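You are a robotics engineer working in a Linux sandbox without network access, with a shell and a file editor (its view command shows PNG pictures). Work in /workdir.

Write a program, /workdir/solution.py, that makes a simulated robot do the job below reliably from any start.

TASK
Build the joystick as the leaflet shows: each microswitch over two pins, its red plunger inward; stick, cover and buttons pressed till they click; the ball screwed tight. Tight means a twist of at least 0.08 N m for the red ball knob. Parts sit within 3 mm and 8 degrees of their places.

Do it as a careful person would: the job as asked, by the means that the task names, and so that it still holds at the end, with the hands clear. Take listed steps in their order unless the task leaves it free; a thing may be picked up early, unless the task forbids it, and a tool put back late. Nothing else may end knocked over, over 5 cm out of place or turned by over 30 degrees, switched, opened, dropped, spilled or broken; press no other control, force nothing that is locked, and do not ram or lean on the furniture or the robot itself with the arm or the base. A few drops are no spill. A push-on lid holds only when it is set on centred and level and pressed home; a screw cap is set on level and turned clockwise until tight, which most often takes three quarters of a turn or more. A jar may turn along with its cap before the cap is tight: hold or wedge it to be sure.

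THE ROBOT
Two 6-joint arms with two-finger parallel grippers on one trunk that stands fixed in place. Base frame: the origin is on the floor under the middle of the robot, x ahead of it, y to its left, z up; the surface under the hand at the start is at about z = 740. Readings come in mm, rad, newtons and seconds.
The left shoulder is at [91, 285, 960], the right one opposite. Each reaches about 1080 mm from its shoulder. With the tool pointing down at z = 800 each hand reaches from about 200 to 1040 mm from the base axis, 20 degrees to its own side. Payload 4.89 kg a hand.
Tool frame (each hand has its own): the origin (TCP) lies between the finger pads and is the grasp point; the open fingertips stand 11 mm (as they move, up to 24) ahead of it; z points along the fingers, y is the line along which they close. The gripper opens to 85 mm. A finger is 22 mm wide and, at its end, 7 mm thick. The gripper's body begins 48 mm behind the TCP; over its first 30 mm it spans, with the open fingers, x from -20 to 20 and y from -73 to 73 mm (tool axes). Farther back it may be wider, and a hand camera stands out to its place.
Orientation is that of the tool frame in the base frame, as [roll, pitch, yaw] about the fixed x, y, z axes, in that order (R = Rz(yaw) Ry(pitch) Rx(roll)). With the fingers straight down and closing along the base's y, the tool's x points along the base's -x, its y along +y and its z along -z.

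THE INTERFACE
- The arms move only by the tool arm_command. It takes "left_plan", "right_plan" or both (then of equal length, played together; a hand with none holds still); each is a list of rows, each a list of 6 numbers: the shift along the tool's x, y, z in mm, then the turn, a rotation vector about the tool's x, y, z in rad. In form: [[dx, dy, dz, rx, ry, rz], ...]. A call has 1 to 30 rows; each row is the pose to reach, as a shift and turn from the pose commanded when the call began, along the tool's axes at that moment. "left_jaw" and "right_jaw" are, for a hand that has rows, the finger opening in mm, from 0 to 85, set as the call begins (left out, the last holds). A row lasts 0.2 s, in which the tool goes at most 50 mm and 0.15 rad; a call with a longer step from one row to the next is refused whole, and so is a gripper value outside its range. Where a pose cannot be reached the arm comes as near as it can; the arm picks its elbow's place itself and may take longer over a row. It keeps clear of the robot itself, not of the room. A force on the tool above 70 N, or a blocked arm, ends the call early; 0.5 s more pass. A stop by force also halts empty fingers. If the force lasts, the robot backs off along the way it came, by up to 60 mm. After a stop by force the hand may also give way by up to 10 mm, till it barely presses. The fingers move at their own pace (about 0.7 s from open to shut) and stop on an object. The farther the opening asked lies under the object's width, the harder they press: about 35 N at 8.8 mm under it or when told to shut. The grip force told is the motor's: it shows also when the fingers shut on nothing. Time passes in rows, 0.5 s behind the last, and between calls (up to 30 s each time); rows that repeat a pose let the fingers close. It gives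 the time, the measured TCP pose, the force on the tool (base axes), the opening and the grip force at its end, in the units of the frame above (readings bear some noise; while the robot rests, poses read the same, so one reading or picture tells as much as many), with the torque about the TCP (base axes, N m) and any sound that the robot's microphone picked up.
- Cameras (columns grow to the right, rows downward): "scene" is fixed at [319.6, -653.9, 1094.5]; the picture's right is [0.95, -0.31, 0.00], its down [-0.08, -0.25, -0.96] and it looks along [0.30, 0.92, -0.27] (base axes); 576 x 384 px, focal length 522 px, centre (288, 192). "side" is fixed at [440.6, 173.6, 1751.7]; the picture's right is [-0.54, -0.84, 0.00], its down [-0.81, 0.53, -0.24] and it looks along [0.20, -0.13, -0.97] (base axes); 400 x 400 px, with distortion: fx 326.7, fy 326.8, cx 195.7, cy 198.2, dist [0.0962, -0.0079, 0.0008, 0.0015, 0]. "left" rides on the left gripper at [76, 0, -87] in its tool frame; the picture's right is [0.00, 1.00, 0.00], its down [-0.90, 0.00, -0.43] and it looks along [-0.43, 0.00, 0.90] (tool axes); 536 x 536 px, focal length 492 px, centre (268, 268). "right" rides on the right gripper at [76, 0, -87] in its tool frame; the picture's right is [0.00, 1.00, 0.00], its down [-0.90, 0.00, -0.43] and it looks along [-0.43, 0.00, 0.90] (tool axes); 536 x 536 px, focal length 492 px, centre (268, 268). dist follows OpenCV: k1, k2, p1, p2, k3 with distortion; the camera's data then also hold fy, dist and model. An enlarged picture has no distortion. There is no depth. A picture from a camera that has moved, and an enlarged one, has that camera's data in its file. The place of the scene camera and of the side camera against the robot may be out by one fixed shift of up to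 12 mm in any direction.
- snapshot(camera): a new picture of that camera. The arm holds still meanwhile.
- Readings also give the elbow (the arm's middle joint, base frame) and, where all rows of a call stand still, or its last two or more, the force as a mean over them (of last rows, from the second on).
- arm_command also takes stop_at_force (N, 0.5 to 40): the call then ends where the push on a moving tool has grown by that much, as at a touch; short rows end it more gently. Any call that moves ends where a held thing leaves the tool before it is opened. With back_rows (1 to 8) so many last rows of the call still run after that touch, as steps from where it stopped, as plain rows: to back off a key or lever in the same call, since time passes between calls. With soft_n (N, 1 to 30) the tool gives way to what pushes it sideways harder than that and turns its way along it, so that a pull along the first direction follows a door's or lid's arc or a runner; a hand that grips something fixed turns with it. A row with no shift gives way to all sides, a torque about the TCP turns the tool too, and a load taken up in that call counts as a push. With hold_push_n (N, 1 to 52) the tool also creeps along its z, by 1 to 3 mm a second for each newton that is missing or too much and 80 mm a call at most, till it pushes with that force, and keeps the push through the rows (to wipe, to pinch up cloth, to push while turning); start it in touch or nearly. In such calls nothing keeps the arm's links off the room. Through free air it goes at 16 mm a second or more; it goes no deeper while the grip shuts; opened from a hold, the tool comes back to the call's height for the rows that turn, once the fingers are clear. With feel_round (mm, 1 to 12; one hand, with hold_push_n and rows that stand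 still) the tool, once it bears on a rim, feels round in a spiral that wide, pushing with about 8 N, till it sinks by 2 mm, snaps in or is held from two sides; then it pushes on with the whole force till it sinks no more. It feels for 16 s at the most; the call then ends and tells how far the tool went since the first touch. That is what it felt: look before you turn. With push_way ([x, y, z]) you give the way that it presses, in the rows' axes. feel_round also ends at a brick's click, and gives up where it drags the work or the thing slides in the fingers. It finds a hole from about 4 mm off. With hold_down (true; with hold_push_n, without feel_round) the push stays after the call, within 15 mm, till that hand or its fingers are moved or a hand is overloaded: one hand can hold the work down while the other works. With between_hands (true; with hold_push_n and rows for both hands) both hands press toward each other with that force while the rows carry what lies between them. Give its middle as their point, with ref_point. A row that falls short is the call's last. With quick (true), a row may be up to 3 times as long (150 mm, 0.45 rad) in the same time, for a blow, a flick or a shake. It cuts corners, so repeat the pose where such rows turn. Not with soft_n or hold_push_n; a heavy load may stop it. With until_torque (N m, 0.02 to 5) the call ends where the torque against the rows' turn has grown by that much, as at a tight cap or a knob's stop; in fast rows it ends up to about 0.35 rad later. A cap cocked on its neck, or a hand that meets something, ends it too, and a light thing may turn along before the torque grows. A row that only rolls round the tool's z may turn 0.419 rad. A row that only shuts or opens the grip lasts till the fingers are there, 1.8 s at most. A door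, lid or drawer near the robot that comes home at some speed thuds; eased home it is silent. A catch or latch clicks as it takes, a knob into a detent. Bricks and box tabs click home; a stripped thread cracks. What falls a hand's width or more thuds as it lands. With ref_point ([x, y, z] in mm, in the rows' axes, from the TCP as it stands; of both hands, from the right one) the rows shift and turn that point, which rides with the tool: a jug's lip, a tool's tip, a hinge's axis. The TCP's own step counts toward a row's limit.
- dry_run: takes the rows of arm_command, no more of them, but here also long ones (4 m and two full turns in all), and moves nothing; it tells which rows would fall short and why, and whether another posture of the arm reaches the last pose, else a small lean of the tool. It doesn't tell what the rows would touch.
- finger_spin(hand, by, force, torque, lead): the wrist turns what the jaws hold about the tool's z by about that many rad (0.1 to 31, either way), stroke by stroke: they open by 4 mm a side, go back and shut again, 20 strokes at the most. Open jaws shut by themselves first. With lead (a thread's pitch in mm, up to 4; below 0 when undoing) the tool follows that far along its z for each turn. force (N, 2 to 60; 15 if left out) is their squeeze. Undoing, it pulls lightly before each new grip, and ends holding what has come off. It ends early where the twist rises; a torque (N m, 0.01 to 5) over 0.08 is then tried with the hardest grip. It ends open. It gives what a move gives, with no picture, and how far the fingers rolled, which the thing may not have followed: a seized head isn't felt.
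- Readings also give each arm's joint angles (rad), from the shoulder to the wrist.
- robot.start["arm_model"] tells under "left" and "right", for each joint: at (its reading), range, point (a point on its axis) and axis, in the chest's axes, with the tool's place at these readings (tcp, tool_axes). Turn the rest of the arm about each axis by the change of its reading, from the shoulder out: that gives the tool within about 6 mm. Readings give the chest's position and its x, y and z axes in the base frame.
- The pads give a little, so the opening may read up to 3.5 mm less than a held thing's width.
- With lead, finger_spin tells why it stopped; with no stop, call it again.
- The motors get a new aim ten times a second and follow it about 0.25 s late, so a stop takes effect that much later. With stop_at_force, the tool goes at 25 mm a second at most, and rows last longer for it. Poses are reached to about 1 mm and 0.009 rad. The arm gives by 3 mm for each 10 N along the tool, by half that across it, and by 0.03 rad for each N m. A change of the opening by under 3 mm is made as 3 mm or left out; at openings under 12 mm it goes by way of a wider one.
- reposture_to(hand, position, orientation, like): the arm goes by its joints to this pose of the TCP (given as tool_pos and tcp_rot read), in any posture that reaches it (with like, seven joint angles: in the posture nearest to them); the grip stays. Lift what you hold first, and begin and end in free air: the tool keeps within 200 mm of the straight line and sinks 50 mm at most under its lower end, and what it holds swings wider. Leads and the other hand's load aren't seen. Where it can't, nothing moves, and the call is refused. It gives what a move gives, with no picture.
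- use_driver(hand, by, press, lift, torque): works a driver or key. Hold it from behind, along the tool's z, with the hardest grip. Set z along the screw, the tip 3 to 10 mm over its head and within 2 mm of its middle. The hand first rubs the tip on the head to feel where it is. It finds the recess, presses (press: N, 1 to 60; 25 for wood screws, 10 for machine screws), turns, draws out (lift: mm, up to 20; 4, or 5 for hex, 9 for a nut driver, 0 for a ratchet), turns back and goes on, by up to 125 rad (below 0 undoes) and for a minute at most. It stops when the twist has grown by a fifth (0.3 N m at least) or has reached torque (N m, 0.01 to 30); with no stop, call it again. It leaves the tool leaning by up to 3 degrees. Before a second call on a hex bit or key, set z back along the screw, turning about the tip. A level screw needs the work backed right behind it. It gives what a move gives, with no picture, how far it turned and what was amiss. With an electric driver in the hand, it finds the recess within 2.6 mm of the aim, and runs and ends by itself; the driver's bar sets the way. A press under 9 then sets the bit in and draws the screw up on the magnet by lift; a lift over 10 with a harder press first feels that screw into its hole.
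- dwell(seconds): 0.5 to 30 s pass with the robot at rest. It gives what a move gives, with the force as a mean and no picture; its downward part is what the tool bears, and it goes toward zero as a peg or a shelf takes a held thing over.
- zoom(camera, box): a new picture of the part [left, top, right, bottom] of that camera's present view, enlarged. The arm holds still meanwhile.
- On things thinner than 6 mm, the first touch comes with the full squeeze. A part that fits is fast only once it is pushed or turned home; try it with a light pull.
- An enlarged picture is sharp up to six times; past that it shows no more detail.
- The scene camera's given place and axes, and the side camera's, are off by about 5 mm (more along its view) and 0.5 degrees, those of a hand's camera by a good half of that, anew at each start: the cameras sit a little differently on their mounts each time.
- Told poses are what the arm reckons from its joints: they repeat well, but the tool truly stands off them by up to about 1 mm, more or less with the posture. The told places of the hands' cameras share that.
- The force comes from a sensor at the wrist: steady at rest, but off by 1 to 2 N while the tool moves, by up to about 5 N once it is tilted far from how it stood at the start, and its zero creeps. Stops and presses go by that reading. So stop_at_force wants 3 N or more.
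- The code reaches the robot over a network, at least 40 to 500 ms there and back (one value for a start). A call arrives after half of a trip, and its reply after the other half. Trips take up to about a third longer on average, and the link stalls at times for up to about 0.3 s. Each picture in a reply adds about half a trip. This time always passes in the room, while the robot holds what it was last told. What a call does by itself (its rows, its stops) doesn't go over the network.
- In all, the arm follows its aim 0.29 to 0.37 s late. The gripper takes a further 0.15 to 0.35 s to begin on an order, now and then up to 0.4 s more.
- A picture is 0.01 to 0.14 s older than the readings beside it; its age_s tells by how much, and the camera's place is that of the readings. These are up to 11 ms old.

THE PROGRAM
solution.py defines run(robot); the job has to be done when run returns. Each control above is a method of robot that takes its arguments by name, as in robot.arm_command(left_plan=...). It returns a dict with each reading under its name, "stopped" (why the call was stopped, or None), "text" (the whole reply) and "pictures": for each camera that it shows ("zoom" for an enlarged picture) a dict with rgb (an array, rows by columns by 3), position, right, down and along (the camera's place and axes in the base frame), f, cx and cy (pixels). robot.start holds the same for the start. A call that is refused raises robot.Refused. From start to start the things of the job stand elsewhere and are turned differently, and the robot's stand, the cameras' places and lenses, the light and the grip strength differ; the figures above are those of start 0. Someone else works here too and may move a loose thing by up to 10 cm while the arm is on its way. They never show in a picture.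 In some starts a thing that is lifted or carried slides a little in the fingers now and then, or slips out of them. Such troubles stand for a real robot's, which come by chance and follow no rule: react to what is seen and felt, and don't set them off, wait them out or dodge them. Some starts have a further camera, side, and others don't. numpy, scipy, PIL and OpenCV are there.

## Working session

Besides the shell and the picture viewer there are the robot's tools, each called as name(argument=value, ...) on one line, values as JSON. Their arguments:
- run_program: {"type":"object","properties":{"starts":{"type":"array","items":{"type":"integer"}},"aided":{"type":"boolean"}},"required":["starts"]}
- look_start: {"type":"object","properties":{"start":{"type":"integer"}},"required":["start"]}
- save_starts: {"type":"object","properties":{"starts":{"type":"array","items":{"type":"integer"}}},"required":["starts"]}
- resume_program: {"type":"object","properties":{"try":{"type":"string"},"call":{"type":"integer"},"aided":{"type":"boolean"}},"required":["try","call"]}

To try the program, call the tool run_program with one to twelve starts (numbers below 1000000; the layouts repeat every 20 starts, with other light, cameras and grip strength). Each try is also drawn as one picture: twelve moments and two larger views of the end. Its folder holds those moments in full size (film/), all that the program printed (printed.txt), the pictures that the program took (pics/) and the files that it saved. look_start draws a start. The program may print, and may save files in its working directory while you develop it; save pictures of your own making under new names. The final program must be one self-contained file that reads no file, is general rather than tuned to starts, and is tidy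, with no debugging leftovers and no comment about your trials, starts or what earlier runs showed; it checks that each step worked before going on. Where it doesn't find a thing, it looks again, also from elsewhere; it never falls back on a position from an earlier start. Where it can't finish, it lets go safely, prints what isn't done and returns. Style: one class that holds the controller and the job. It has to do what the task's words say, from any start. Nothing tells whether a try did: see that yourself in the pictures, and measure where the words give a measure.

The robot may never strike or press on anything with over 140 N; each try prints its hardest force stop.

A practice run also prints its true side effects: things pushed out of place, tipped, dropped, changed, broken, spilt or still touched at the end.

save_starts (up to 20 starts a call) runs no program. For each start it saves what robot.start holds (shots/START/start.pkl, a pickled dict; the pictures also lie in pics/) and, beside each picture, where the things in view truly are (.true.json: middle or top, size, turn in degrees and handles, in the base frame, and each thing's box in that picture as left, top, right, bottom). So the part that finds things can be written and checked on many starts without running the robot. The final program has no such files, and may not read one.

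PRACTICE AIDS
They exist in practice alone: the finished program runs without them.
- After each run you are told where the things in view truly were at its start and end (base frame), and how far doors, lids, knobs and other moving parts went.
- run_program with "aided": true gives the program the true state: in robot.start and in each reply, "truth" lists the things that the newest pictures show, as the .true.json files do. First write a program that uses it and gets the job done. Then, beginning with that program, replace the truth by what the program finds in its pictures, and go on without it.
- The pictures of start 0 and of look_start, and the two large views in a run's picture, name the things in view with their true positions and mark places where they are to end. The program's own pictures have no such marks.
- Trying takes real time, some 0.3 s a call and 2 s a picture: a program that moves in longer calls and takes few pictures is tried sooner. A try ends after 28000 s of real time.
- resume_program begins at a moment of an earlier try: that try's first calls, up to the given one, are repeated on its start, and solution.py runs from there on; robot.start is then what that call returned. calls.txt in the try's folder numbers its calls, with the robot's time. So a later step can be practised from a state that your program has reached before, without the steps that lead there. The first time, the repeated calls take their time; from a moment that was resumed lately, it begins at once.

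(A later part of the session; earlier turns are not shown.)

run_program(starts=[6,7,8,14,15,16], aided=true)

```text
start 6: the program ran to its end; ended at 483 s after 228 calls; force stops 0; side effects: none; picture: runs/014_start6/film.png
truly, at the start (base frame, mm): joystick base middle [640.0, -6.0, 761.0], turned 89.0 degrees; microswitch middle [505.0, -143.0, 745.0], turned 95.0 degrees; microswitch middle [565.0, -311.0, 745.0], turned -39.0 degrees; microswitch middle [475.0, -57.0, 745.0], turned 54.0 degrees; microswitch middle [500.0, 29.0, 745.0], turned 24.0 degrees; yellow gate plate middle [746.0, 2.0, 744.0], turned -91.0 degrees; white dust washer middle [721.0, -256.0, 746.0], turned -77.0 degrees; steel stick middle [591.0, -227.0, 778.0], turned -4.0 degrees; joystick cover middle [578.0, 175.0, 764.0], turned 174.0 degrees; red fire button middle [801.0, 136.0, 755.0], turned -30.0 degrees; red fire button middle [876.0, 155.0, 755.0], turned 52.0 degrees; red ball knob middle [519.0, -255.0, 758.0], turned 177.0 degrees; black memory pack middle [625.0, -395.0, 753.0], turned -4.0 degrees; pink stick holder middle [663.0, -164.0, 747.0], turned -90.0 degrees; joystick leaflet middle [912.0, -149.0, 873.0], turned -84.0 degrees; brass thumb nut middle [662.0, 563.0, 746.0], turned 90.0 degrees
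truly, at the end (base frame, mm): joystick base middle [640.0, -6.0, 761.0], turned 89.0 degrees; microswitch middle [652.0, 13.0, 766.0], turned 180.0 degrees; microswitch middle [662.0, -16.0, 766.0], turned 91.0 degrees; microswitch middle [632.0, -26.0, 766.0], turned -2.0 degrees; microswitch middle [622.0, 3.0, 766.0], turned -90.0 degrees; yellow gate plate middle [733.0, -2.0, 744.0], turned -95.0 degrees; white dust washer middle [721.0, -256.0, 746.0], turned -77.0 degrees; steel stick middle [642.0, -6.0, 791.0], turned 0.0 degrees; joystick cover middle [578.0, 175.0, 764.0], turned 174.0 degrees; red fire button middle [801.0, 136.0, 755.0], turned -30.0 degrees; red fire button middle [876.0, 155.0, 755.0], turned 52.0 degrees; red ball knob middle [519.0, -255.0, 758.0], turned 177.0 degrees; pink stick holder middle [663.0, -164.0, 747.0], turned -90.0 degrees; black memory pack middle [625.0, -395.0, 753.0], turned -4.0 degrees
truly, parts that move: white mailer left inner wall turns from 90 (shut) to 0 (open) degrees: 0 at the start, 0 to 0 on the way, 0 at the end; white mailer left wall top turns from 90 (shut) to 0 (open) degrees: 0 at the start, 0 to 0 on the way, 0 at the end; white mailer left outer wall turns from 90 (shut) to 0 (open) degrees: -0 at the start, -0 to -0 on the way, -0 at the end; white mailer left front ear turns from 90 (shut) to 0 (open) degrees: -0 at the start, -0 to -0 on the way, -0 at the end
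114 Mishap: the stick slipped out.
190 Mishap: the plate slipped out.
213 Mishap: there is no room to grip the plate.
216 Mishap: there is no room to grip the plate.
219 Mishap: there is no room to grip the plate.
222 Mishap: there is no room to grip the plate.
225 Mishap: there is no room to grip the plate.
228 Mishap: there is no room to grip the plate.
228 Not built in: plate, cover, button, button, washer, ball
228 built 5 calls 228 t 479.2 wall 543

start 7: the program ran to its end; ended at 1193 s after 476 calls; force stops 0; side effects: none; picture: runs/014_start7/film.png
truly, at the start (base frame, mm): joystick base middle [610.0, 110.0, 761.0], turned -90.0 degrees; microswitch middle [504.0, 120.0, 745.0], turned -110.0 degrees; microswitch middle [559.0, -169.0, 745.0], turned -32.0 degrees; microswitch middle [483.0, 231.0, 745.0], turned -102.0 degrees; microswitch middle [728.0, -28.0, 745.0], turned 55.0 degrees; yellow gate plate middle [764.0, 104.0, 744.0], turned -84.0 degrees; white dust washer middle [543.0, -109.0, 746.0], turned 91.0 degrees; steel stick middle [783.0, -113.0, 778.0], turned -150.0 degrees; joystick cover middle [657.0, 405.0, 764.0], turned 141.0 degrees; red fire button middle [569.0, 250.0, 755.0], turned 150.0 degrees; red fire button middle [811.0, 334.0, 755.0], turned 180.0 degrees; red ball knob middle [698.0, -104.0, 758.0], turned -135.0 degrees; pink stick holder middle [663.0, -14.0, 747.0], turned -90.0 degrees; black memory pack middle [625.0, -245.0, 753.0], turned -4.0 degrees; white mailer left inner wall middle [595.0, -341.0, 741.0], turned to 0.0 degrees (shut 90.0, open 0.0); white mailer left wall top middle [595.0, -370.0, 741.0], turned to 0.0 degrees (shut 90.0, open 0.0)
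truly, at the end (base frame, mm): joystick base middle [610.0, 109.0, 761.0], turned -90.0 degrees; microswitch middle [589.0, 119.0, 766.0], turned -90.0 degrees; microswitch middle [599.0, 89.0, 766.0], turned 0.0 degrees; microswitch middle [618.0, 129.0, 766.0], turned -179.0 degrees; microswitch middle [628.0, 100.0, 766.0], turned 90.0 degrees; yellow gate plate middle [609.0, 109.0, 775.0], turned -90.0 degrees; white dust washer middle [609.0, 109.0, 806.0], turned 104.0 degrees; steel stick middle [608.0, 109.0, 791.0], turned -94.0 degrees; joystick cover middle [608.0, 109.0, 776.0], turned -90.0 degrees; red fire button middle [646.0, 61.0, 785.0], turned 81.0 degrees; red fire button middle [646.0, 157.0, 785.0], turned 165.0 degrees; red ball knob middle [608.0, 109.0, 837.0], turned -125.0 degrees; pink stick holder middle [663.0, -14.0, 747.0], turned -90.0 degrees; joystick leaflet middle [969.0, 133.0, 873.0], turned -98.0 degrees; black memory pack middle [625.0, -245.0, 753.0], turned -4.0 degrees
truly, parts that move: white mailer left inner wall turns from 90 (shut) to 0 (open) degrees: 0 at the start, 0 to 0 on the way, 0 at the end; white mailer left wall top turns from 90 (shut) to 0 (open) degrees: 0 at the start, 0 to 0 on the way, 0 at the end; white mailer left front ear turns from 90 (shut) to 0 (open) degrees: -0 at the start, -0 to -0 on the way, -0 at the end; white mailer left outer wall turns from 90 (shut) to 0 (open) degrees: -0 at the start, -0 to -0 on the way, -0 at the end; white mailer left back ear turns from 90 (shut) to 0 (open) degrees: 0 at the start, 0 to 0 on the way, 0 at the end; white mailer left lid wing turns from 90 (shut) to 0 (open) degrees: 0 at the start, 0 to 0 on the way, 0 at the end; white mailer front wall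 turns from 90 (shut) to 0 (open) degrees: 0 at the start, 0 to 0 on the way, 0 at the end
105 Mishap: the switch slipped out.
134 Mishap: the fingers missed the switch.
227 Mishap: the plate slipped out.
261 Mishap: the plate is not where it was.
314 Mishap: the cover slipped out.
476 built 11 calls 476 t 1193.2 wall 1321

start 8: the program ran to its end; ended at 2678 s after 1049 calls; force stops 0; side effects: none; picture: runs/014_start8/film.png
truly, at the start (base frame, mm): joystick base middle [615.0, 70.0, 761.0], turned -86.0 degrees; microswitch middle [488.0, -128.0, 745.0], turned 65.0 degrees; microswitch middle [422.0, -123.0, 745.0], turned 80.0 degrees; microswitch middle [443.0, -55.0, 745.0], turned 82.0 degrees; microswitch middle [747.0, -72.0, 745.0], turned -27.0 degrees; yellow gate plate middle [692.0, 220.0, 744.0], turned -149.0 degrees; white dust washer middle [592.0, -154.0, 746.0], turned 74.0 degrees; steel stick middle [740.0, -25.0, 778.0], turned -68.0 degrees; joystick cover middle [501.0, 273.0, 764.0], turned 158.0 degrees; red fire button middle [491.0, 151.0, 755.0], turned 106.0 degrees; red fire button middle [682.0, 355.0, 755.0], turned 22.0 degrees; red ball knob middle [729.0, 55.0, 758.0], turned 13.0 degrees; black memory pack middle [575.0, -295.0, 753.0], turned -4.0 degrees; pink stick holder middle [613.0, -64.0, 747.0], turned -90.0 degrees; white mailer left inner wall middle [545.0, -391.0, 741.0], turned to 0.0 degrees (shut 90.0, open 0.0); white mailer left wall top middle [545.0, -420.0, 741.0], turned to 0.0 degrees (shut 90.0, open 0.0)
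truly, at the end (base frame, mm): joystick base middle [616.0, 70.0, 761.0], turned -86.0 degrees; microswitch middle [622.0, 90.0, 766.0], turned -175.0 degrees; microswitch middle [594.0, 78.0, 766.0], turned -86.0 degrees; microswitch middle [634.0, 62.0, 766.0], turned 93.0 degrees; microswitch middle [606.0, 49.0, 766.0], turned 2.0 degrees; yellow gate plate middle [614.0, 70.0, 775.0], turned 93.0 degrees; white dust washer middle [614.0, 69.0, 806.0], turned 93.0 degrees; steel stick middle [614.0, 70.0, 791.0], turned 93.0 degrees; joystick cover middle [614.0, 70.0, 776.0], turned -86.0 degrees; red fire button middle [649.0, 120.0, 785.0], turned 109.0 degrees; red fire button middle [655.0, 24.0, 785.0], turned -4.0 degrees; red ball knob middle [709.0, -128.0, 758.0], turned 96.0 degrees; joystick leaflet middle [897.0, -55.0, 873.0], turned -85.0 degrees; pink stick holder middle [613.0, -64.0, 747.0], turned -90.0 degrees; black memory pack middle [575.0, -295.0, 753.0], turned -4.0 degrees; brass thumb nut middle [550.0, 663.0, 746.0], turned 90.0 degrees
truly, parts that move: white mailer left inner wall turns from 90 (shut) to 0 (open) degrees: 0 at the start, 0 to 0 on the way, 0 at the end; white mailer left wall top turns from 90 (shut) to 0 (open) degrees: 0 at the start, 0 to 0 on the way, 0 at the end; white mailer left front ear turns from 90 (shut) to 0 (open) degrees: -0 at the start, -0 to -0 on the way, -0 at the end; white mailer front wall turns from 90 (shut) to 0 (open) degrees: 0 at the start, 0 to 0 on the way, 0 at the end; white mailer left outer wall turns from 90 (shut) to 0 (open) degrees: -0 at the start, -0 to -0 on the way, -0 at the end; white mailer left lid wing turns from 90 (shut) to 0 (open) degrees: 0 at the start, 0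 to 0 on the way, 0 at the end; white mailer left back ear turns from 90 (shut) to 0 (open) degrees: 0 at the start, 0 to 0 on the way, 0 at the end
49 Mishap: the switch slipped out.
158 Mishap: the stick slipped out.
322 Mishap: a part does not stay upright.
487 Mishap: a part does not stay upright.
620 Mishap: the stick is not where it was set down.
736 Mishap: the cover does not go in.
870 Mishap: the ball slipped out.
910 Mishap: the ball is not where it was set down.
939 Mishap: no ball is to be seen.
968 Mishap: no ball is to be seen.
997 Mishap: no ball is to be seen.
1026 Mishap: no ball is to be seen.
1048 Mishap: no ball is to be seen.
1049 Not built in: ball
1049 built 10 calls 1049 t 2678.2 wall 2494

start 14: the program ran to its end; ended at 1700 s after 456 calls; force stops 0; side effects: none; picture: runs/014_start14/film.png
truly, at the start (base frame, mm): joystick base middle [583.0, -86.0, 761.0], turned -88.0 degrees; microswitch middle [700.0, -378.0, 745.0], turned 117.0 degrees; microswitch middle [441.0, -51.0, 745.0], turned 170.0 degrees; microswitch middle [705.0, -275.0, 745.0], turned 70.0 degrees; microswitch middle [589.0, -324.0, 745.0], turned 139.0 degrees; yellow gate plate middle [508.0, -231.0, 744.0], turned 43.0 degrees; white dust washer middle [425.0, -116.0, 746.0], turned 54.0 degrees; steel stick middle [685.0, -113.0, 778.0], turned -65.0 degrees; joystick cover middle [559.0, 108.0, 764.0], turned -119.0 degrees; red fire button middle [762.0, -85.0, 755.0], turned -91.0 degrees; red fire button middle [739.0, 24.0, 755.0], turned 9.0 degrees; red ball knob middle [766.0, -219.0, 758.0], turned -144.0 degrees; black memory pack middle [575.0, -445.0, 753.0], turned -4.0 degrees; pink stick holder middle [613.0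, -214.0, 747.0], turned -90.0 degrees; white mailer left inner wall middle [545.0, -541.0, 741.0], turned to 0.0 degrees (shut 90.0, open 0.0); white mailer left outer wall middle [545.0, -600.0, 741.0], turned to -0.0 degrees (shut 90.0, open 0.0)
truly, at the end (base frame, mm): joystick base middle [583.0, -85.0, 761.0], turned -88.0 degrees; microswitch middle [614.0, -177.0, 745.0], turned 175.0 degrees; microswitch middle [591.0, -65.0, 766.0], turned -177.0 degrees; microswitch middle [573.0, -106.0, 766.0], turned 1.0 degrees; microswitch middle [562.0, -76.0, 766.0], turned -88.0 degrees; yellow gate plate middle [508.0, -231.0, 744.0], turned 43.0 degrees; white dust washer middle [425.0, -116.0, 746.0], turned 54.0 degrees; steel stick middle [685.0, -113.0, 778.0], turned -65.0 degrees; joystick cover middle [559.0, 108.0, 764.0], turned -119.0 degrees; red fire button middle [762.0, -85.0, 755.0], turned -91.0 degrees; red fire button middle [739.0, 24.0, 755.0], turned 9.0 degrees; red ball knob middle [766.0, -219.0, 758.0], turned -144.0 degrees; joystick leaflet middle [921.0, -71.0, 873.0], turned -86.0 degrees; pink stick holder middle [613.0, -214.0, 747.0], turned -90.0 degrees; brass thumb nut middle [550.0, 513.0, 746.0], turned 90.0 degrees; brass thumb nut middle [612.0, 513.0, 746.0], turned 90.0 degrees
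truly, parts that move: white mailer left inner wall turns from 90 (shut) to 0 (open) degrees: 0 at the start, 0 to 0 on the way, 0 at the end; white mailer left outer wall turns from 90 (shut) to 0 (open) degrees: -0 at the start, -0 to -0 on the way, -0 at the end; white mailer left back ear turns from 90 (shut) to 0 (open) degrees: 0 at the start, 0 to 0 on the way, 0 at the end; white mailer left lid wing turns from 90 (shut) to 0 (open) degrees: 0 at the start, 0 to 0 on the way, 0 at the end
51 Mishap: the switch slipped out.
124 Mishap: the switch slipped out.
179 Mishap: no switch is to be seen.
235 Mishap: no switch is to be seen.
291 Mishap: no switch is to be seen.
346 Mishap: no switch is to be seen.
401 Mishap: no switch is to be seen.
455 Mishap: no switch is to be seen.
456 Not built in: switch, stick, plate, cover, button, button, washer, ball
456 built 3 calls 456 t 1700.3 wall 1897

start 15: the program ran to its end; ended at 1900 s after 489 calls; force stops 0; side effects: none; picture: runs/014_start15/film.png
truly, at the start (base frame, mm): joystick base middle [650.0, -46.0, 761.0], turned -89.0 degrees; microswitch middle [653.0, -301.0, 745.0], turned 178.0 degrees; microswitch middle [555.0, -161.0, 745.0], turned -57.0 degrees; microswitch middle [490.0, 83.0, 745.0], turned -98.0 degrees; microswitch middle [544.0, 36.0, 745.0], turned 111.0 degrees; yellow gate plate middle [776.0, -32.0, 744.0], turned -90.0 degrees; white dust washer middle [530.0, -301.0, 746.0], turned -10.0 degrees; steel stick middle [717.0, 67.0, 778.0], turned -46.0 degrees; joystick cover middle [573.0, 236.0, 764.0], turned 99.0 degrees; red fire button middle [566.0, 92.0, 755.0], turned 128.0 degrees; red fire button middle [657.0, 77.0, 755.0], turned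 128.0 degrees; red ball knob middle [771.0, -147.0, 758.0], turned -35.0 degrees; black memory pack middle [625.0, -395.0, 753.0], turned -4.0 degrees; pink stick holder middle [663.0, -164.0, 747.0], turned -90.0 degrees; white mailer left inner wall middle [595.0, -491.0, 741.0], turned to 0.0 degrees (shut 90.0, open 0.0); white mailer left wall top middle [595.0, -520.0, 741.0], turned to 0.0 degrees (shut 90.0, open 0.0)
truly, at the end (base frame, mm): joystick base middle [650.0, -47.0, 761.0], turned -89.0 degrees; microswitch middle [668.0, -56.0, 766.0], turned 91.0 degrees; microswitch middle [638.0, -67.0, 766.0], turned 1.0 degrees; microswitch middle [628.0, -38.0, 766.0], turned -89.0 degrees; microswitch middle [656.0, -27.0, 766.0], turned -179.0 degrees; yellow gate plate middle [781.0, -32.0, 744.0], turned -93.0 degrees; white dust washer middle [530.0, -301.0, 746.0], turned -10.0 degrees; steel stick middle [649.0, -47.0, 791.0], turned -179.0 degrees; joystick cover middle [573.0, 236.0, 764.0], turned 99.0 degrees; red fire button middle [566.0, 92.0, 755.0], turned 128.0 degrees; red fire button middle [657.0, 77.0, 755.0], turned 128.0 degrees; red ball knob middle [771.0, -147.0, 758.0], turned -35.0 degrees; pink stick holder middle [663.0, -164.0, 747.0], turned -90.0 degrees; black memory pack middle [625.0, -395.0, 753.0], turned -4.0 degrees
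truly, parts that move: white mailer left inner wall turns from 90 (shut) to 0 (open) degrees: 0 at the start, 0 to 0 on the way, 0 at the end; white mailer left wall top turns from 90 (shut) to 0 (open) degrees: 0 at the start, 0 to 0 on the way, 0 at the end; white mailer left front ear turns from 90 (shut) to 0 (open) degrees: -0 at the start, -0 to -0 on the way, -0 at the end; white mailer left outer wall turns from 90 (shut) to 0 (open) degrees: -0 at the start, -0 to -0 on the way, -0 at the end; white mailer left lid wing turns from 90 (shut) to 0 (open) degrees: 0 at the start, 0 to 0 on the way, 0 at the end; white mailer left back ear turns from 90 (shut) to 0 (open) degrees: 0 at the start, 0 to 0 on the way, 0 at the end; white mailer lid turns from 90 (shut) to 0 (open) degrees: -0 at the start, -0 to -0 on the way, -0 at the end; white mailer tuck flap turns from 90 (shut) to 0 (open) degrees: -0 at the start, -0 to -0 on the way, -0 at the end
33 Mishap: the switch slipped out.
165 Mishap: the stick slipped out.
194 Mishap: there is no room to grip the stick.
280 Mishap: the stick does not sit in its place.
332 Mishap: no stick is to be seen.
384 Mishap: no stick is to be seen.
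436 Mishap: no stick is to be seen.
488 Mishap: no stick is to be seen.
489 Not built in: stick, plate, cover, button, button, washer, ball
489 built 4 calls 489 t 1899.4 wall 2045

start 16: the program ran to its end; ended at 845 s after 352 calls; force stops 0; side effects: none; picture: runs/014_start16/film.png
truly, at the start (base frame, mm): joystick base middle [725.0, -1.0, 761.0], turned -177.0 degrees; microswitch middle [830.0, 95.0, 745.0], turned -171.0 degrees; microswitch middle [595.0, -297.0, 745.0], turned -15.0 degrees; microswitch middle [722.0, -192.0, 745.0], turned -43.0 degrees; microswitch middle [828.0, -264.0, 745.0], turned 5.0 degrees; yellow gate plate middle [554.0, 14.0, 744.0], turned -97.0 degrees; white dust washer middle [678.0, -257.0, 746.0], turned 18.0 degrees; steel stick middle [566.0, -99.0, 778.0], turned 169.0 degrees; joystick cover middle [595.0, 223.0, 764.0], turned -10.0 degrees; red fire button middle [826.0, 261.0, 755.0], turned 54.0 degrees; red fire button middle [719.0, 123.0, 755.0], turned 2.0 degrees; red ball knob middle [653.0, -151.0, 758.0], turned -112.0 degrees; black memory pack middle [675.0, -345.0, 753.0], turned -4.0 degrees; white mailer left inner wall middle [645.0, -441.0, 741.0], turned to 0.0 degrees (shut 90.0, open 0.0); white mailer left wall top middle [645.0, -470.0, 741.0], turned to 0.0 degrees (shut 90.0, open 0.0); white mailer left front ear middle [563.0, -505.0, 741.0], turned to -0.0 degrees (shut 90.0, open 0.0)
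truly, at the end (base frame, mm): joystick base middle [726.0, -1.0, 761.0], turned -177.0 degrees; microswitch middle [734.0, 20.0, 766.0], turned -177.0 degrees; microswitch middle [717.0, -20.0, 766.0], turned 3.0 degrees; microswitch middle [746.0, -8.0, 766.0], turned 93.0 degrees; microswitch middle [706.0, 9.0, 766.0], turned -87.0 degrees; yellow gate plate middle [726.0, 0.0, 775.0], turned -177.0 degrees; white dust washer middle [678.0, -257.0, 746.0], turned 18.0 degrees; steel stick middle [726.0, 1.0, 791.0], turned -177.0 degrees; joystick cover middle [701.0, -38.0, 793.0], turned 172.0 degrees; red fire button middle [826.0, 261.0, 755.0], turned 54.0 degrees; red fire button middle [719.0, 123.0, 755.0], turned 2.0 degrees; red ball knob middle [653.0, -151.0, 758.0], turned -112.0 degrees; pink stick holder middle [713.0, -114.0, 747.0], turned -90.0 degrees; joystick leaflet middle [993.0, 28.0, 873.0], turned -88.0 degrees; brass thumb nut middle [650.0, 613.0, 746.0], turned 90.0 degrees; black memory pack middle [675.0, -345.0, 753.0], turned -4.0 degrees
truly, parts that move: white mailer left inner wall turns from 90 (shut) to 0 (open) degrees: 0 at the start, 0 to 0 on the way, 0 at the end; white mailer left wall top turns from 90 (shut) to 0 (open) degrees: 0 at the start, 0 to 0 on the way, 0 at the end; white mailer left front ear turns from 90 (shut) to 0 (open) degrees: -0 at the start, -0 to -0 on the way, -0 at the end; white mailer left outer wall turns from 90 (shut) to 0 (open) degrees: -0 at the start, -0 to -0 on the way, -0 at the end; white mailer left back ear turns from 90 (shut) to 0 (open) degrees: 0 at the start, 0 to 0 on the way, 0 at the end
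105 Mishap: the stick slipped out.
183 Mishap: the cover slipped out.
211 Mishap: the fingers missed the cover.
241 Mishap: the fingers missed the cover.
268 Mishap: the fingers missed the cover.
295 Mishap: the fingers missed the cover.
324 Mishap: the fingers missed the cover.
351 Mishap: the fingers missed the cover.
352 Not built in: cover, button, button, washer, ball
352 built 6 calls 352 t 844.4 wall 969
```

```bash
cd /workdir; ls; wc -l src/*; cat dev/build.sh; cat dev/ev.sh; ls runs | tail -20
```

```text
__pycache__
dev
pics
runs
shots
solution.py
src
start0
tools_list.py
   73 src/a_head.py
  261 src/b_shapes.py
  424 src/c_vision.py
  175 src/d_job.py
  648 src/e_class.py
 1581 total
#!/bin/bash
# build.sh [tail.py ["SALT=..;POOL=..;COUNT=..;TOSS=.."]]: concatenates the sources into solution.py
cd /workdir; cat src/?_*.py > solution.py; cp solution.py dev/sol.py
if [ -n "$1" ]; then cat dev/$1 >> solution.py; fi
if [ -n "$2" ]; then echo "$2" >> solution.py; cat dev/inject.py >> solution.py; fi
python3 -m py_compile solution.py
#!/bin/bash
# ev.sh run [starts]: the events of a run
r=$1; shift; S=${@:-$(ls -d /workdir/runs/${r}_start* | sed 's/.*start//')}
for s in $S; do echo "== $s"; grep -E "^(INJECT|STRAY|PLAN|RELEASE|!!|   TILT|SURVEY|Traceback|[A-Za-z]*Error|SystemExit)" /workdir/runs/${r}_start$s/log.txt | sed -E 's/SURVEY.*views/SURVEY/; s/Mishap: //; s/  +/ /g; s/\. / /g; s/\.\]/]/g' | tr -d "'" | cut -c1-130 | head -${N:-60}; done
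012_start19
012_start26
012_start27
012_start28
013_start0
013_start10
013_start11
013_start12
013_start13
013_start2
013_start3
013_start4
013_start5
013_start9
014_start14
014_start15
014_start16
014_start6
014_start7
014_start8
```

```bash
cd /workdir; cat src/a_head.py; cat src/b_shapes.py
```

```text
"""Builds the joystick kit with two arms, guided by the hand cameras.

Lengths are in mm, angles in rad, poses are 4 x 4 matrices. A part's own frame has its origin
under its middle, with z up when the part stands as it is built in.
"""
from collections import Counter
from contextlib import suppress
from types import SimpleNamespace

import cv2
import numpy as np
from scipy.optimize import least_squares
from scipy.spatial import ConvexHull, KDTree
from scipy.spatial.transform import Rotation

TABLE = 740.0
SIDE = {"left": 1, "right": -1}
FINGERS_DOWN = np.diag([-1.0, 1.0, -1.0, 1.0])
PICTURE = 536


# ---------------------------------------------------------------- poses

def frame(x=0.0, y=0.0, z=0.0, yaw=0.0, pitch=0.0, roll=0.0):
    pose = np.eye(4)
    pose[:3, :3] = Rotation.from_euler("xyz", [roll, pitch, yaw]).as_matrix()
    pose[:3, 3] = x, y, z
    return pose


def inverse(pose):
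    return np.linalg.inv(pose)


def carry(pose, points):
    """Points as a pose, or each of a stack of poses, places them."""
    shift = pose[:, None, :3, 3] if pose.ndim == 3 else pose[:3, 3]
    return np.asarray(points, float) @ pose[..., :3, :3].swapaxes(-1, -2) + shift


def raised(pose, height):
    return frame(z=height) @ pose


def from_steps(steps):
    """The pose (or poses) of a shift and a rotation vector."""
    steps = np.asarray(steps, float)
    pose = np.tile(np.eye(4), steps.shape[:-1] + (1, 1))
    pose[..., :3, :3] = Rotation.from_rotvec(steps[..., 3:]).as_matrix()
    pose[..., :3, 3] = steps[..., :3]
    return pose


def to_steps(pose):
    return np.r_[pose[:3, 3], Rotation.from_matrix(pose[:3, :3]).as_rotvec()]


def wrap(angle):
    return (angle + np.pi) % (2 * np.pi) - np.pi


def heading(pose):
    return np.arctan2(-pose[0, 1], pose[1, 1])


def apart(a, b):
    """The distance of two poses as seen from above."""
    return np.linalg.norm(a[:2, 3] - b[:2, 3])


def lean(pose):
    """The angle between a pose's z axis and straight up."""
    return np.arccos(np.clip(pose[2, 2], -1, 1))


# ---------------------------------------------------------------- the shapes of the kit

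# What tells the inside of an edge from its outside, as weights on red, green and blue.
EITHER, LIGHTER, DARKER, REDDER, YELLOWER, GREYER = range(6)
CONTRASTS = np.array([[0, 0, 0], [.33, .33, .33], [-.33, -.33, -.33], [.7, -.5, -.2],
                      [.4, .4, -.8], [-.7, 0, .7]], np.float32)
# An edge shows always, only on the side that is turned to or away from the camera, or only
# to a camera that is not far above it.
ALWAYS, NEAR, FAR, BELOW = 0, 1, -1, 2
QUARTERS = np.arange(4) * np.pi / 2


def circle(radius, x=0.0, y=0.0, count=16):
    turn = np.arange(count) * 2 * np.pi / count
    return np.c_[x + radius * np.cos(turn), y + radius * np.sin(turn)]


def oblong(length, width, x=0.0, y=0.0):
    return np.array([[-1, -1], [1, -1], [1, 1], [-1, 1]]) * [length / 2, width / 2] + [x, y]


def turned(points, yaw):
    return np.asarray(points, float) @ frame(yaw=yaw)[:2, :2].T


def along(corners, spacing, margin=0.0):
    """Points and directions along a closed outline, leaving a margin at each corner."""
    points, directions = [], []
    for a, b in zip(corners, np.roll(corners, -1, axis=0)):
        length = np.linalg.norm(b - a)
        count = max(1, round((length - 2 * margin) / spacing))
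        reach = margin + (np.arange(count) + 0.5) * (length - 2 * margin) / count
        points.append(a + np.outer(reach, (b - a) / length))
        directions.append(np.tile((b - a) / length, (count, 1)))
    return np.vstack(points), np.vstack(directions)


def edge(corners, z, contrast, side=ALWAYS, spacing=2.0, margin=0.0):
    """Edge samples, each a row of: point, direction (inside on its left), contrast, side."""
    points, directions = along(corners, spacing, margin)
    ones = np.ones(len(points))
    return np.c_[points, z * ones, directions, 0 * ones, contrast * ones, side * ones]


def rim(radius, z, contrast, side=ALWAYS, x=0.0, y=0.0, count=32):
    corners = circle(radius / np.cos(np.pi / count), x, y, count)
    return edge(corners, z, contrast, side, spacing=1e3)


def patch(length, width, spacing, x=0.0, y=0.0):
    axes = [np.linspace(-s / 2, s / 2, max(2, round(s / spacing) + 1)) for s in (length, width)]
    return np.stack(np.meshgrid(*axes), -1).reshape(-1, 2) + [x, y]


def fence(length, width, spacing, x=0.0, y=0.0):
    return along(oblong(length, width, x, y), spacing)[0]


def prism(corners, bottom, top):
    """An upright convex solid: its corners, the planes that bound it and points on its skin."""
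    def at(points, z):
        return np.c_[points, np.full(len(points), z)]
    _, directions = along(corners, 1e3)
    normals = np.c_[directions[:, 1], -directions[:, 0]]
    planes = np.r_[np.c_[at(normals, 0), -(normals * corners).sum(1)],
                   [[0, 0, 1, -top], [0, 0, -1, bottom]]]
    outline = np.r_[corners, along(corners, 6)[0]]
    levels = np.linspace(bottom, top, 2 + int((top - bottom) / 10))
    return SimpleNamespace(corners=np.r_[at(corners, bottom), at(corners, top)], planes=planes,
                           skin=np.vstack([at(outline, z) for z in levels]))


def sphere(height, radius):
    """A round solid, given as prism gives an upright one."""
    level, turn = np.linspace(-1, 1, 151), 2.4 * np.arange(151)
    ring = np.sqrt(1 - level ** 2)
    points = radius * np.c_[ring * np.cos(turn), ring * np.sin(turn), level] + [0, 0, height]
    return SimpleNamespace(corners=points, planes=ConvexHull(points[::2]).equations, skin=points)


def shape(tint, solids, edges=(), drums=(), ball=None, colours=(), marks=(), grid=1.5,
          period=2 * np.pi):
    """A part's model; tint is its main colour.

    drums are upright cylinders whose flanks show: (x, y, radius, bottom, top, contrast).
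    colours tell what a view from above shows: (colour, heights, points); with several heights
    the colour may lie at any one of them. After the turn period the part looks the same.
    """
    solids = solids + ([sphere(*ball)] if ball else [])
    skin = np.vstack([solid.skin for solid in solids])
    hull = ConvexHull(skin)
    return SimpleNamespace(tint=tint, solids=solids, edges=np.vstack(edges), drums=drums,
                           ball=ball, colours=colours, marks=marks, grid=grid, period=period,
                           middle=frame(z=ball[0] if ball else skin[:, 2].mean()),
                           skin=skin, height=skin[:, 2].max(), area=hull.area / 4,
                           hull=skin[hull.vertices],
                           radius=np.linalg.norm(skin[:, :2], axis=1).max())


DECK = 21.0
PINS = [turned(pin, yaw) for yaw in QUARTERS for pin in ((4.5, -16.5), (-16.5, -25.5))]
FIRE = [(-48.0, 38.0), (48.0, 38.0)]
ARROWS = [turned([(28, -5.2), (37.3, 0), (28, 5.2)], yaw) for yaw in QUARTERS]

SHAPES = {
    "base": shape(
        "light",
        [prism(oblong(140, 120), 0, 11), prism(oblong(131, 111), 11, DECK - 0.3),
         *(prism(circle(3, x, 0, 8), DECK, 43) for x in (-48, 48)),
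         *(prism(circle(1.2, *pin, 4), DECK, 29) for pin in PINS)],
        [*(rim(11, z, REDDER, side, *at) for at in FIRE for z, side in ((22, FAR), (DECK, NEAR))),
         edge(oblong(133.3, 113.3), 18.75, LIGHTER, spacing=6, margin=3),
         edge(oblong(128.8, 108.8), DECK, EITHER, spacing=9, margin=3),
         edge(oblong(8.2, 8.2), 20, DARKER, NEAR, spacing=1.2, margin=1),
         edge(oblong(8.2, 8.2), 20, DARKER, FAR, spacing=1.2, margin=1)],
        drums=[(*pin, 1.4, 22, 27, DARKER) for pin in PINS],
        colours=[*(("reddish", [22], circle(7.7, *at, 8)) for at in FIRE),
                 ("light", [DECK], np.r_[patch(116, 20, 15, 0, -36), patch(56, 10, 14, 0, 46)]),
                 ("table", [0, DECK], fence(156, 136, 25))],
        grid=2.0),
    "switch": shape(
        "dark",
        [prism(oblong(28, 16), 0, 10.3), prism(oblong(4.5, 2.4, 6, 9.2), 2.7, 7.6)],
        [edge(oblong(28, 16), 10.3, EITHER, margin=1.8),
         edge(oblong(28, 16), 0, DARKER, NEAR, spacing=3, margin=1.8),
         *(rim(1.65, z, DARKER, x=10.5 * side, y=4.5 * side, count=16)
           for z in (0, 10.3) for side in (-1, 1)),
         edge(oblong(3.45, 4.6, 5.15, 5.75), 10.3, REDDER, spacing=0.8, margin=0.5)[:-11],
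         edge(oblong(3.45, 4.6, 5.15, 5.75), 10.3, REDDER, spacing=0.8, margin=0.5)[-4:]],
        colours=[("reddish", [10.3], np.array([[5.2, 5.8], [5.2, 7]])),
                 ("dark", [10.3], np.r_[patch(23, 2, 4, 0, -4.8), patch(9, 2, 4, -7, 4.8),
                                        patch(2, 9, 4, 11, 0)]),
                 ("table", [0, 10.3], fence(35, 23, 6))],
        marks=[("reddish", [[5.2, 6.2, 10.3], [6, 9.5, 5.2]]),
               ("yellow", [[-17.5, -4, 5.2], [-17.5, 4, 5.2]])],
        grid=1.0),
    "stick": shape(
        "steel",
        [prism(oblong(7.8, 7.8), 0, 9.5), prism(oblong(20, 20), 9.5, 18),
         prism(circle(4.9, count=12), 18, 65), prism(circle(2.8, count=8), 65, 75.5)],
        [edge(oblong(20.1, 20.1), 18, EITHER, spacing=1.3, margin=1),
         edge(oblong(20.1, 20.1), 9.5, EITHER, NEAR, margin=1),
         rim(2, 76, EITHER, count=16)],
        drums=[(0, 0, 5, 24, 62, EITHER), (0, 0, 2.93, 67, 74, EITHER)],
        colours=[("light", [18], fence(15, 15, 4)), ("table", [9.5, 18], fence(28, 28, 6))],
        grid=1.0, period=np.pi / 2),
    "plate": shape(
        "yellow",
        [prism(oblong(112, 40), 0, 8)],
        [edge(oblong(112, 40), 8, EITHER, spacing=4, margin=5),
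         edge(oblong(112, 40), 0, EITHER, NEAR, spacing=8, margin=5),
         rim(8.9, 8, EITHER, count=24),
         *(rim(3.3, 8, EITHER, x=x, count=16) for x in (-48, 48))],
        colours=[("yellow", [8], fence(104, 32, 10)), ("table", [0, 8], fence(121, 49, 12))],
        grid=2.0, period=np.pi),
    "cover": shape(
        "dark",
        [prism(oblong(138, 118), 0, 35.5), prism(circle(22), 35.5, 47.5)],
        [*(edge(arrow, 36, REDDER, spacing=1.3, margin=1.2) for arrow in ARROWS),
         *(rim(11.8, 36, EITHER, x=x, y=y, count=24) for x, y in FIRE),
         rim(10, 48, EITHER, count=24),
         edge(oblong(139.2, 119.2), 35.4, EITHER, FAR, spacing=7, margin=6),
         edge(oblong(140, 120), 0, DARKER, NEAR, spacing=12, margin=6)],
        colours=[("warm", [36], np.array([turned([31, 0], yaw) for yaw in QUARTERS])),
                 ("dark", [36], np.r_[fence(128, 108, 14), circle(16, count=6),
                                      circle(32, count=8)[1::2]]),
                 ("white", [36], patch(40, 3, 3, 0, -49)),
                 ("table", [0, 36], fence(154, 134, 20))],
        grid=2.0),
    "button": shape(
        "red",
        [prism(circle(11.4), 0, 18), prism(circle(13.8), 18, 25), prism(circle(9.8), 25, 29)],
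        [rim(14, 25, EITHER, FAR, count=48), rim(14, 18, EITHER, NEAR), rim(14, 25, EITHER, NEAR),
         rim(11.6, 1.7, EITHER, NEAR, count=48), rim(10, 29, EITHER, NEAR, count=24)],
        drums=[(0, 0, 11.6, 3, 17, EITHER), (0, 0, 14, 18.5, 24.5, EITHER)],
        colours=[("red", [26], np.r_[circle(11.5), circle(6, count=6)]),
                 ("table", [5, 26], circle(16.5))],
        period=0),
    "washer": shape(
        "light",
        [prism(circle(18.8), 0, 2), prism(circle(8.8), 2, 11.5)],
        [rim(19, 2, GREYER, FAR, count=48), rim(19, 2, LIGHTER, NEAR, count=48),
         rim(5.42, 12, DARKER), rim(8.4, 12, EITHER, NEAR), rim(5.42, 0, EITHER, count=48)],
        colours=[("light", [2], circle(15.5)), ("table", [1], circle(23))],
        period=0),
    "ball": shape(
        "red",
        [prism(circle(8.8), 0, 4)],
        [rim(9, 0, EITHER, BELOW, count=64), rim(3.2, 0, EITHER, count=32)],
        ball=(18.5, 17.5),
        colours=[("red", [18.5], np.r_[circle(15.5), circle(8, count=6)]),
                 ("table", [18.5], circle(23))],
        period=0),
    "holder": shape(
        "red",
        [prism(oblong(44, 44), 0, 14)],
        [edge(oblong(43.6, 43.6), 14, EITHER, spacing=3, margin=2),
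         edge(oblong(9, 9), 13, DARKER, spacing=1.5, margin=1)],
        colours=[("reddish", [14], fence(36, 36, 8)), ("table", [0, 14], fence(53, 53, 10))],
        period=np.pi / 2),
    "pack": shape(
        "dark",
        [prism(oblong(88, 52), 0, 26)],
        [edge(oblong(87, 51), 25.5, EITHER, FAR, spacing=4, margin=4),
         edge(oblong(88, 52), 0, DARKER, NEAR, spacing=4, margin=4)],
        colours=[("reddish", [26], patch(60, 4, 10, 0, 14)),
                 ("dark", [26], fence(83, 47, 10)), ("table", [0, 26], fence(100, 64, 14))],
        grid=2.0),
}
# Shiny parts, and how much of them may mirror the table's colour.
SHINY = {"stick": 0.2, "cover": 0.0}


# ---------------------------------------------------------------- the hand

def fingertip(gap):
    """How far the fingertips stand ahead of the TCP at this opening."""
    return np.sqrt(57.15 ** 2 - (gap / 2 - 5.3) ** 2) - 32.4


def hand_boxes(gap):
    """The hand in its tool frame as boxes (low corner, high corner): fingers first, wrist last."""
    tip, inner = fingertip(gap), gap / 2
    boxes = []
    for half_x, near, far, low, high in ((11.3, 0, 7, 0, 39), (7.5, 7, 14.5, 7, 42),
                                         (16, 0, 35, 41, 62)):
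        for side in (-1, 1):
            y = sorted((side * (inner + near), side * (inner + far)))
            boxes.append([[-half_x, y[0], tip - high], [half_x, y[1], tip - low]])
    span = max(68, inner + 35)
    boxes += [[[-20, -span, -100], [20, span, -46]], [[-42, -42, -260], [42, 42, -62]],
              [[40, -26, -125], [106, 26, -66]], [[-60, -170, -400], [60, 170, -200]]]
    return np.array(boxes)


def box_corners(*boxes):
    return np.array([[x, y, z] for box in boxes
                     for x in box[:, 0] for y in box[:, 1] for z in box[:, 2]])


def clearance(boxes, pose, points):
    """The least distance between boxes that stand at this pose and a cloud of points."""
    local = carry(inverse(pose), points)
    local = local[np.abs(local[:, :2]).max(1) < 190][:, None]
    outside = np.maximum(boxes[:, 0] - local, local - boxes[:, 1])
    distance = np.linalg.norm(np.maximum(outside, 0), axis=2) + np.minimum(outside.max(2), 0)
    return distance.min(initial=100.0)


def overlap(clouds, parts):
    """For each cloud of points, how deep it reaches into the table or into one of the parts."""
    depth = TABLE - clouds[..., 2].min(1)
    for model, pose in parts:
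        local = carry(inverse(pose), clouds)
        for solid in model.solids:
            near = ((local > solid.corners.min(0)) & (local < solid.corners.max(0))).all(2)
            inside = -(local[near] @ solid.planes[:, :3].T + solid.planes[:, 3]).max(1)
            np.maximum.at(depth, np.nonzero(near)[0], inside)
    return np.maximum(depth, 0)
```

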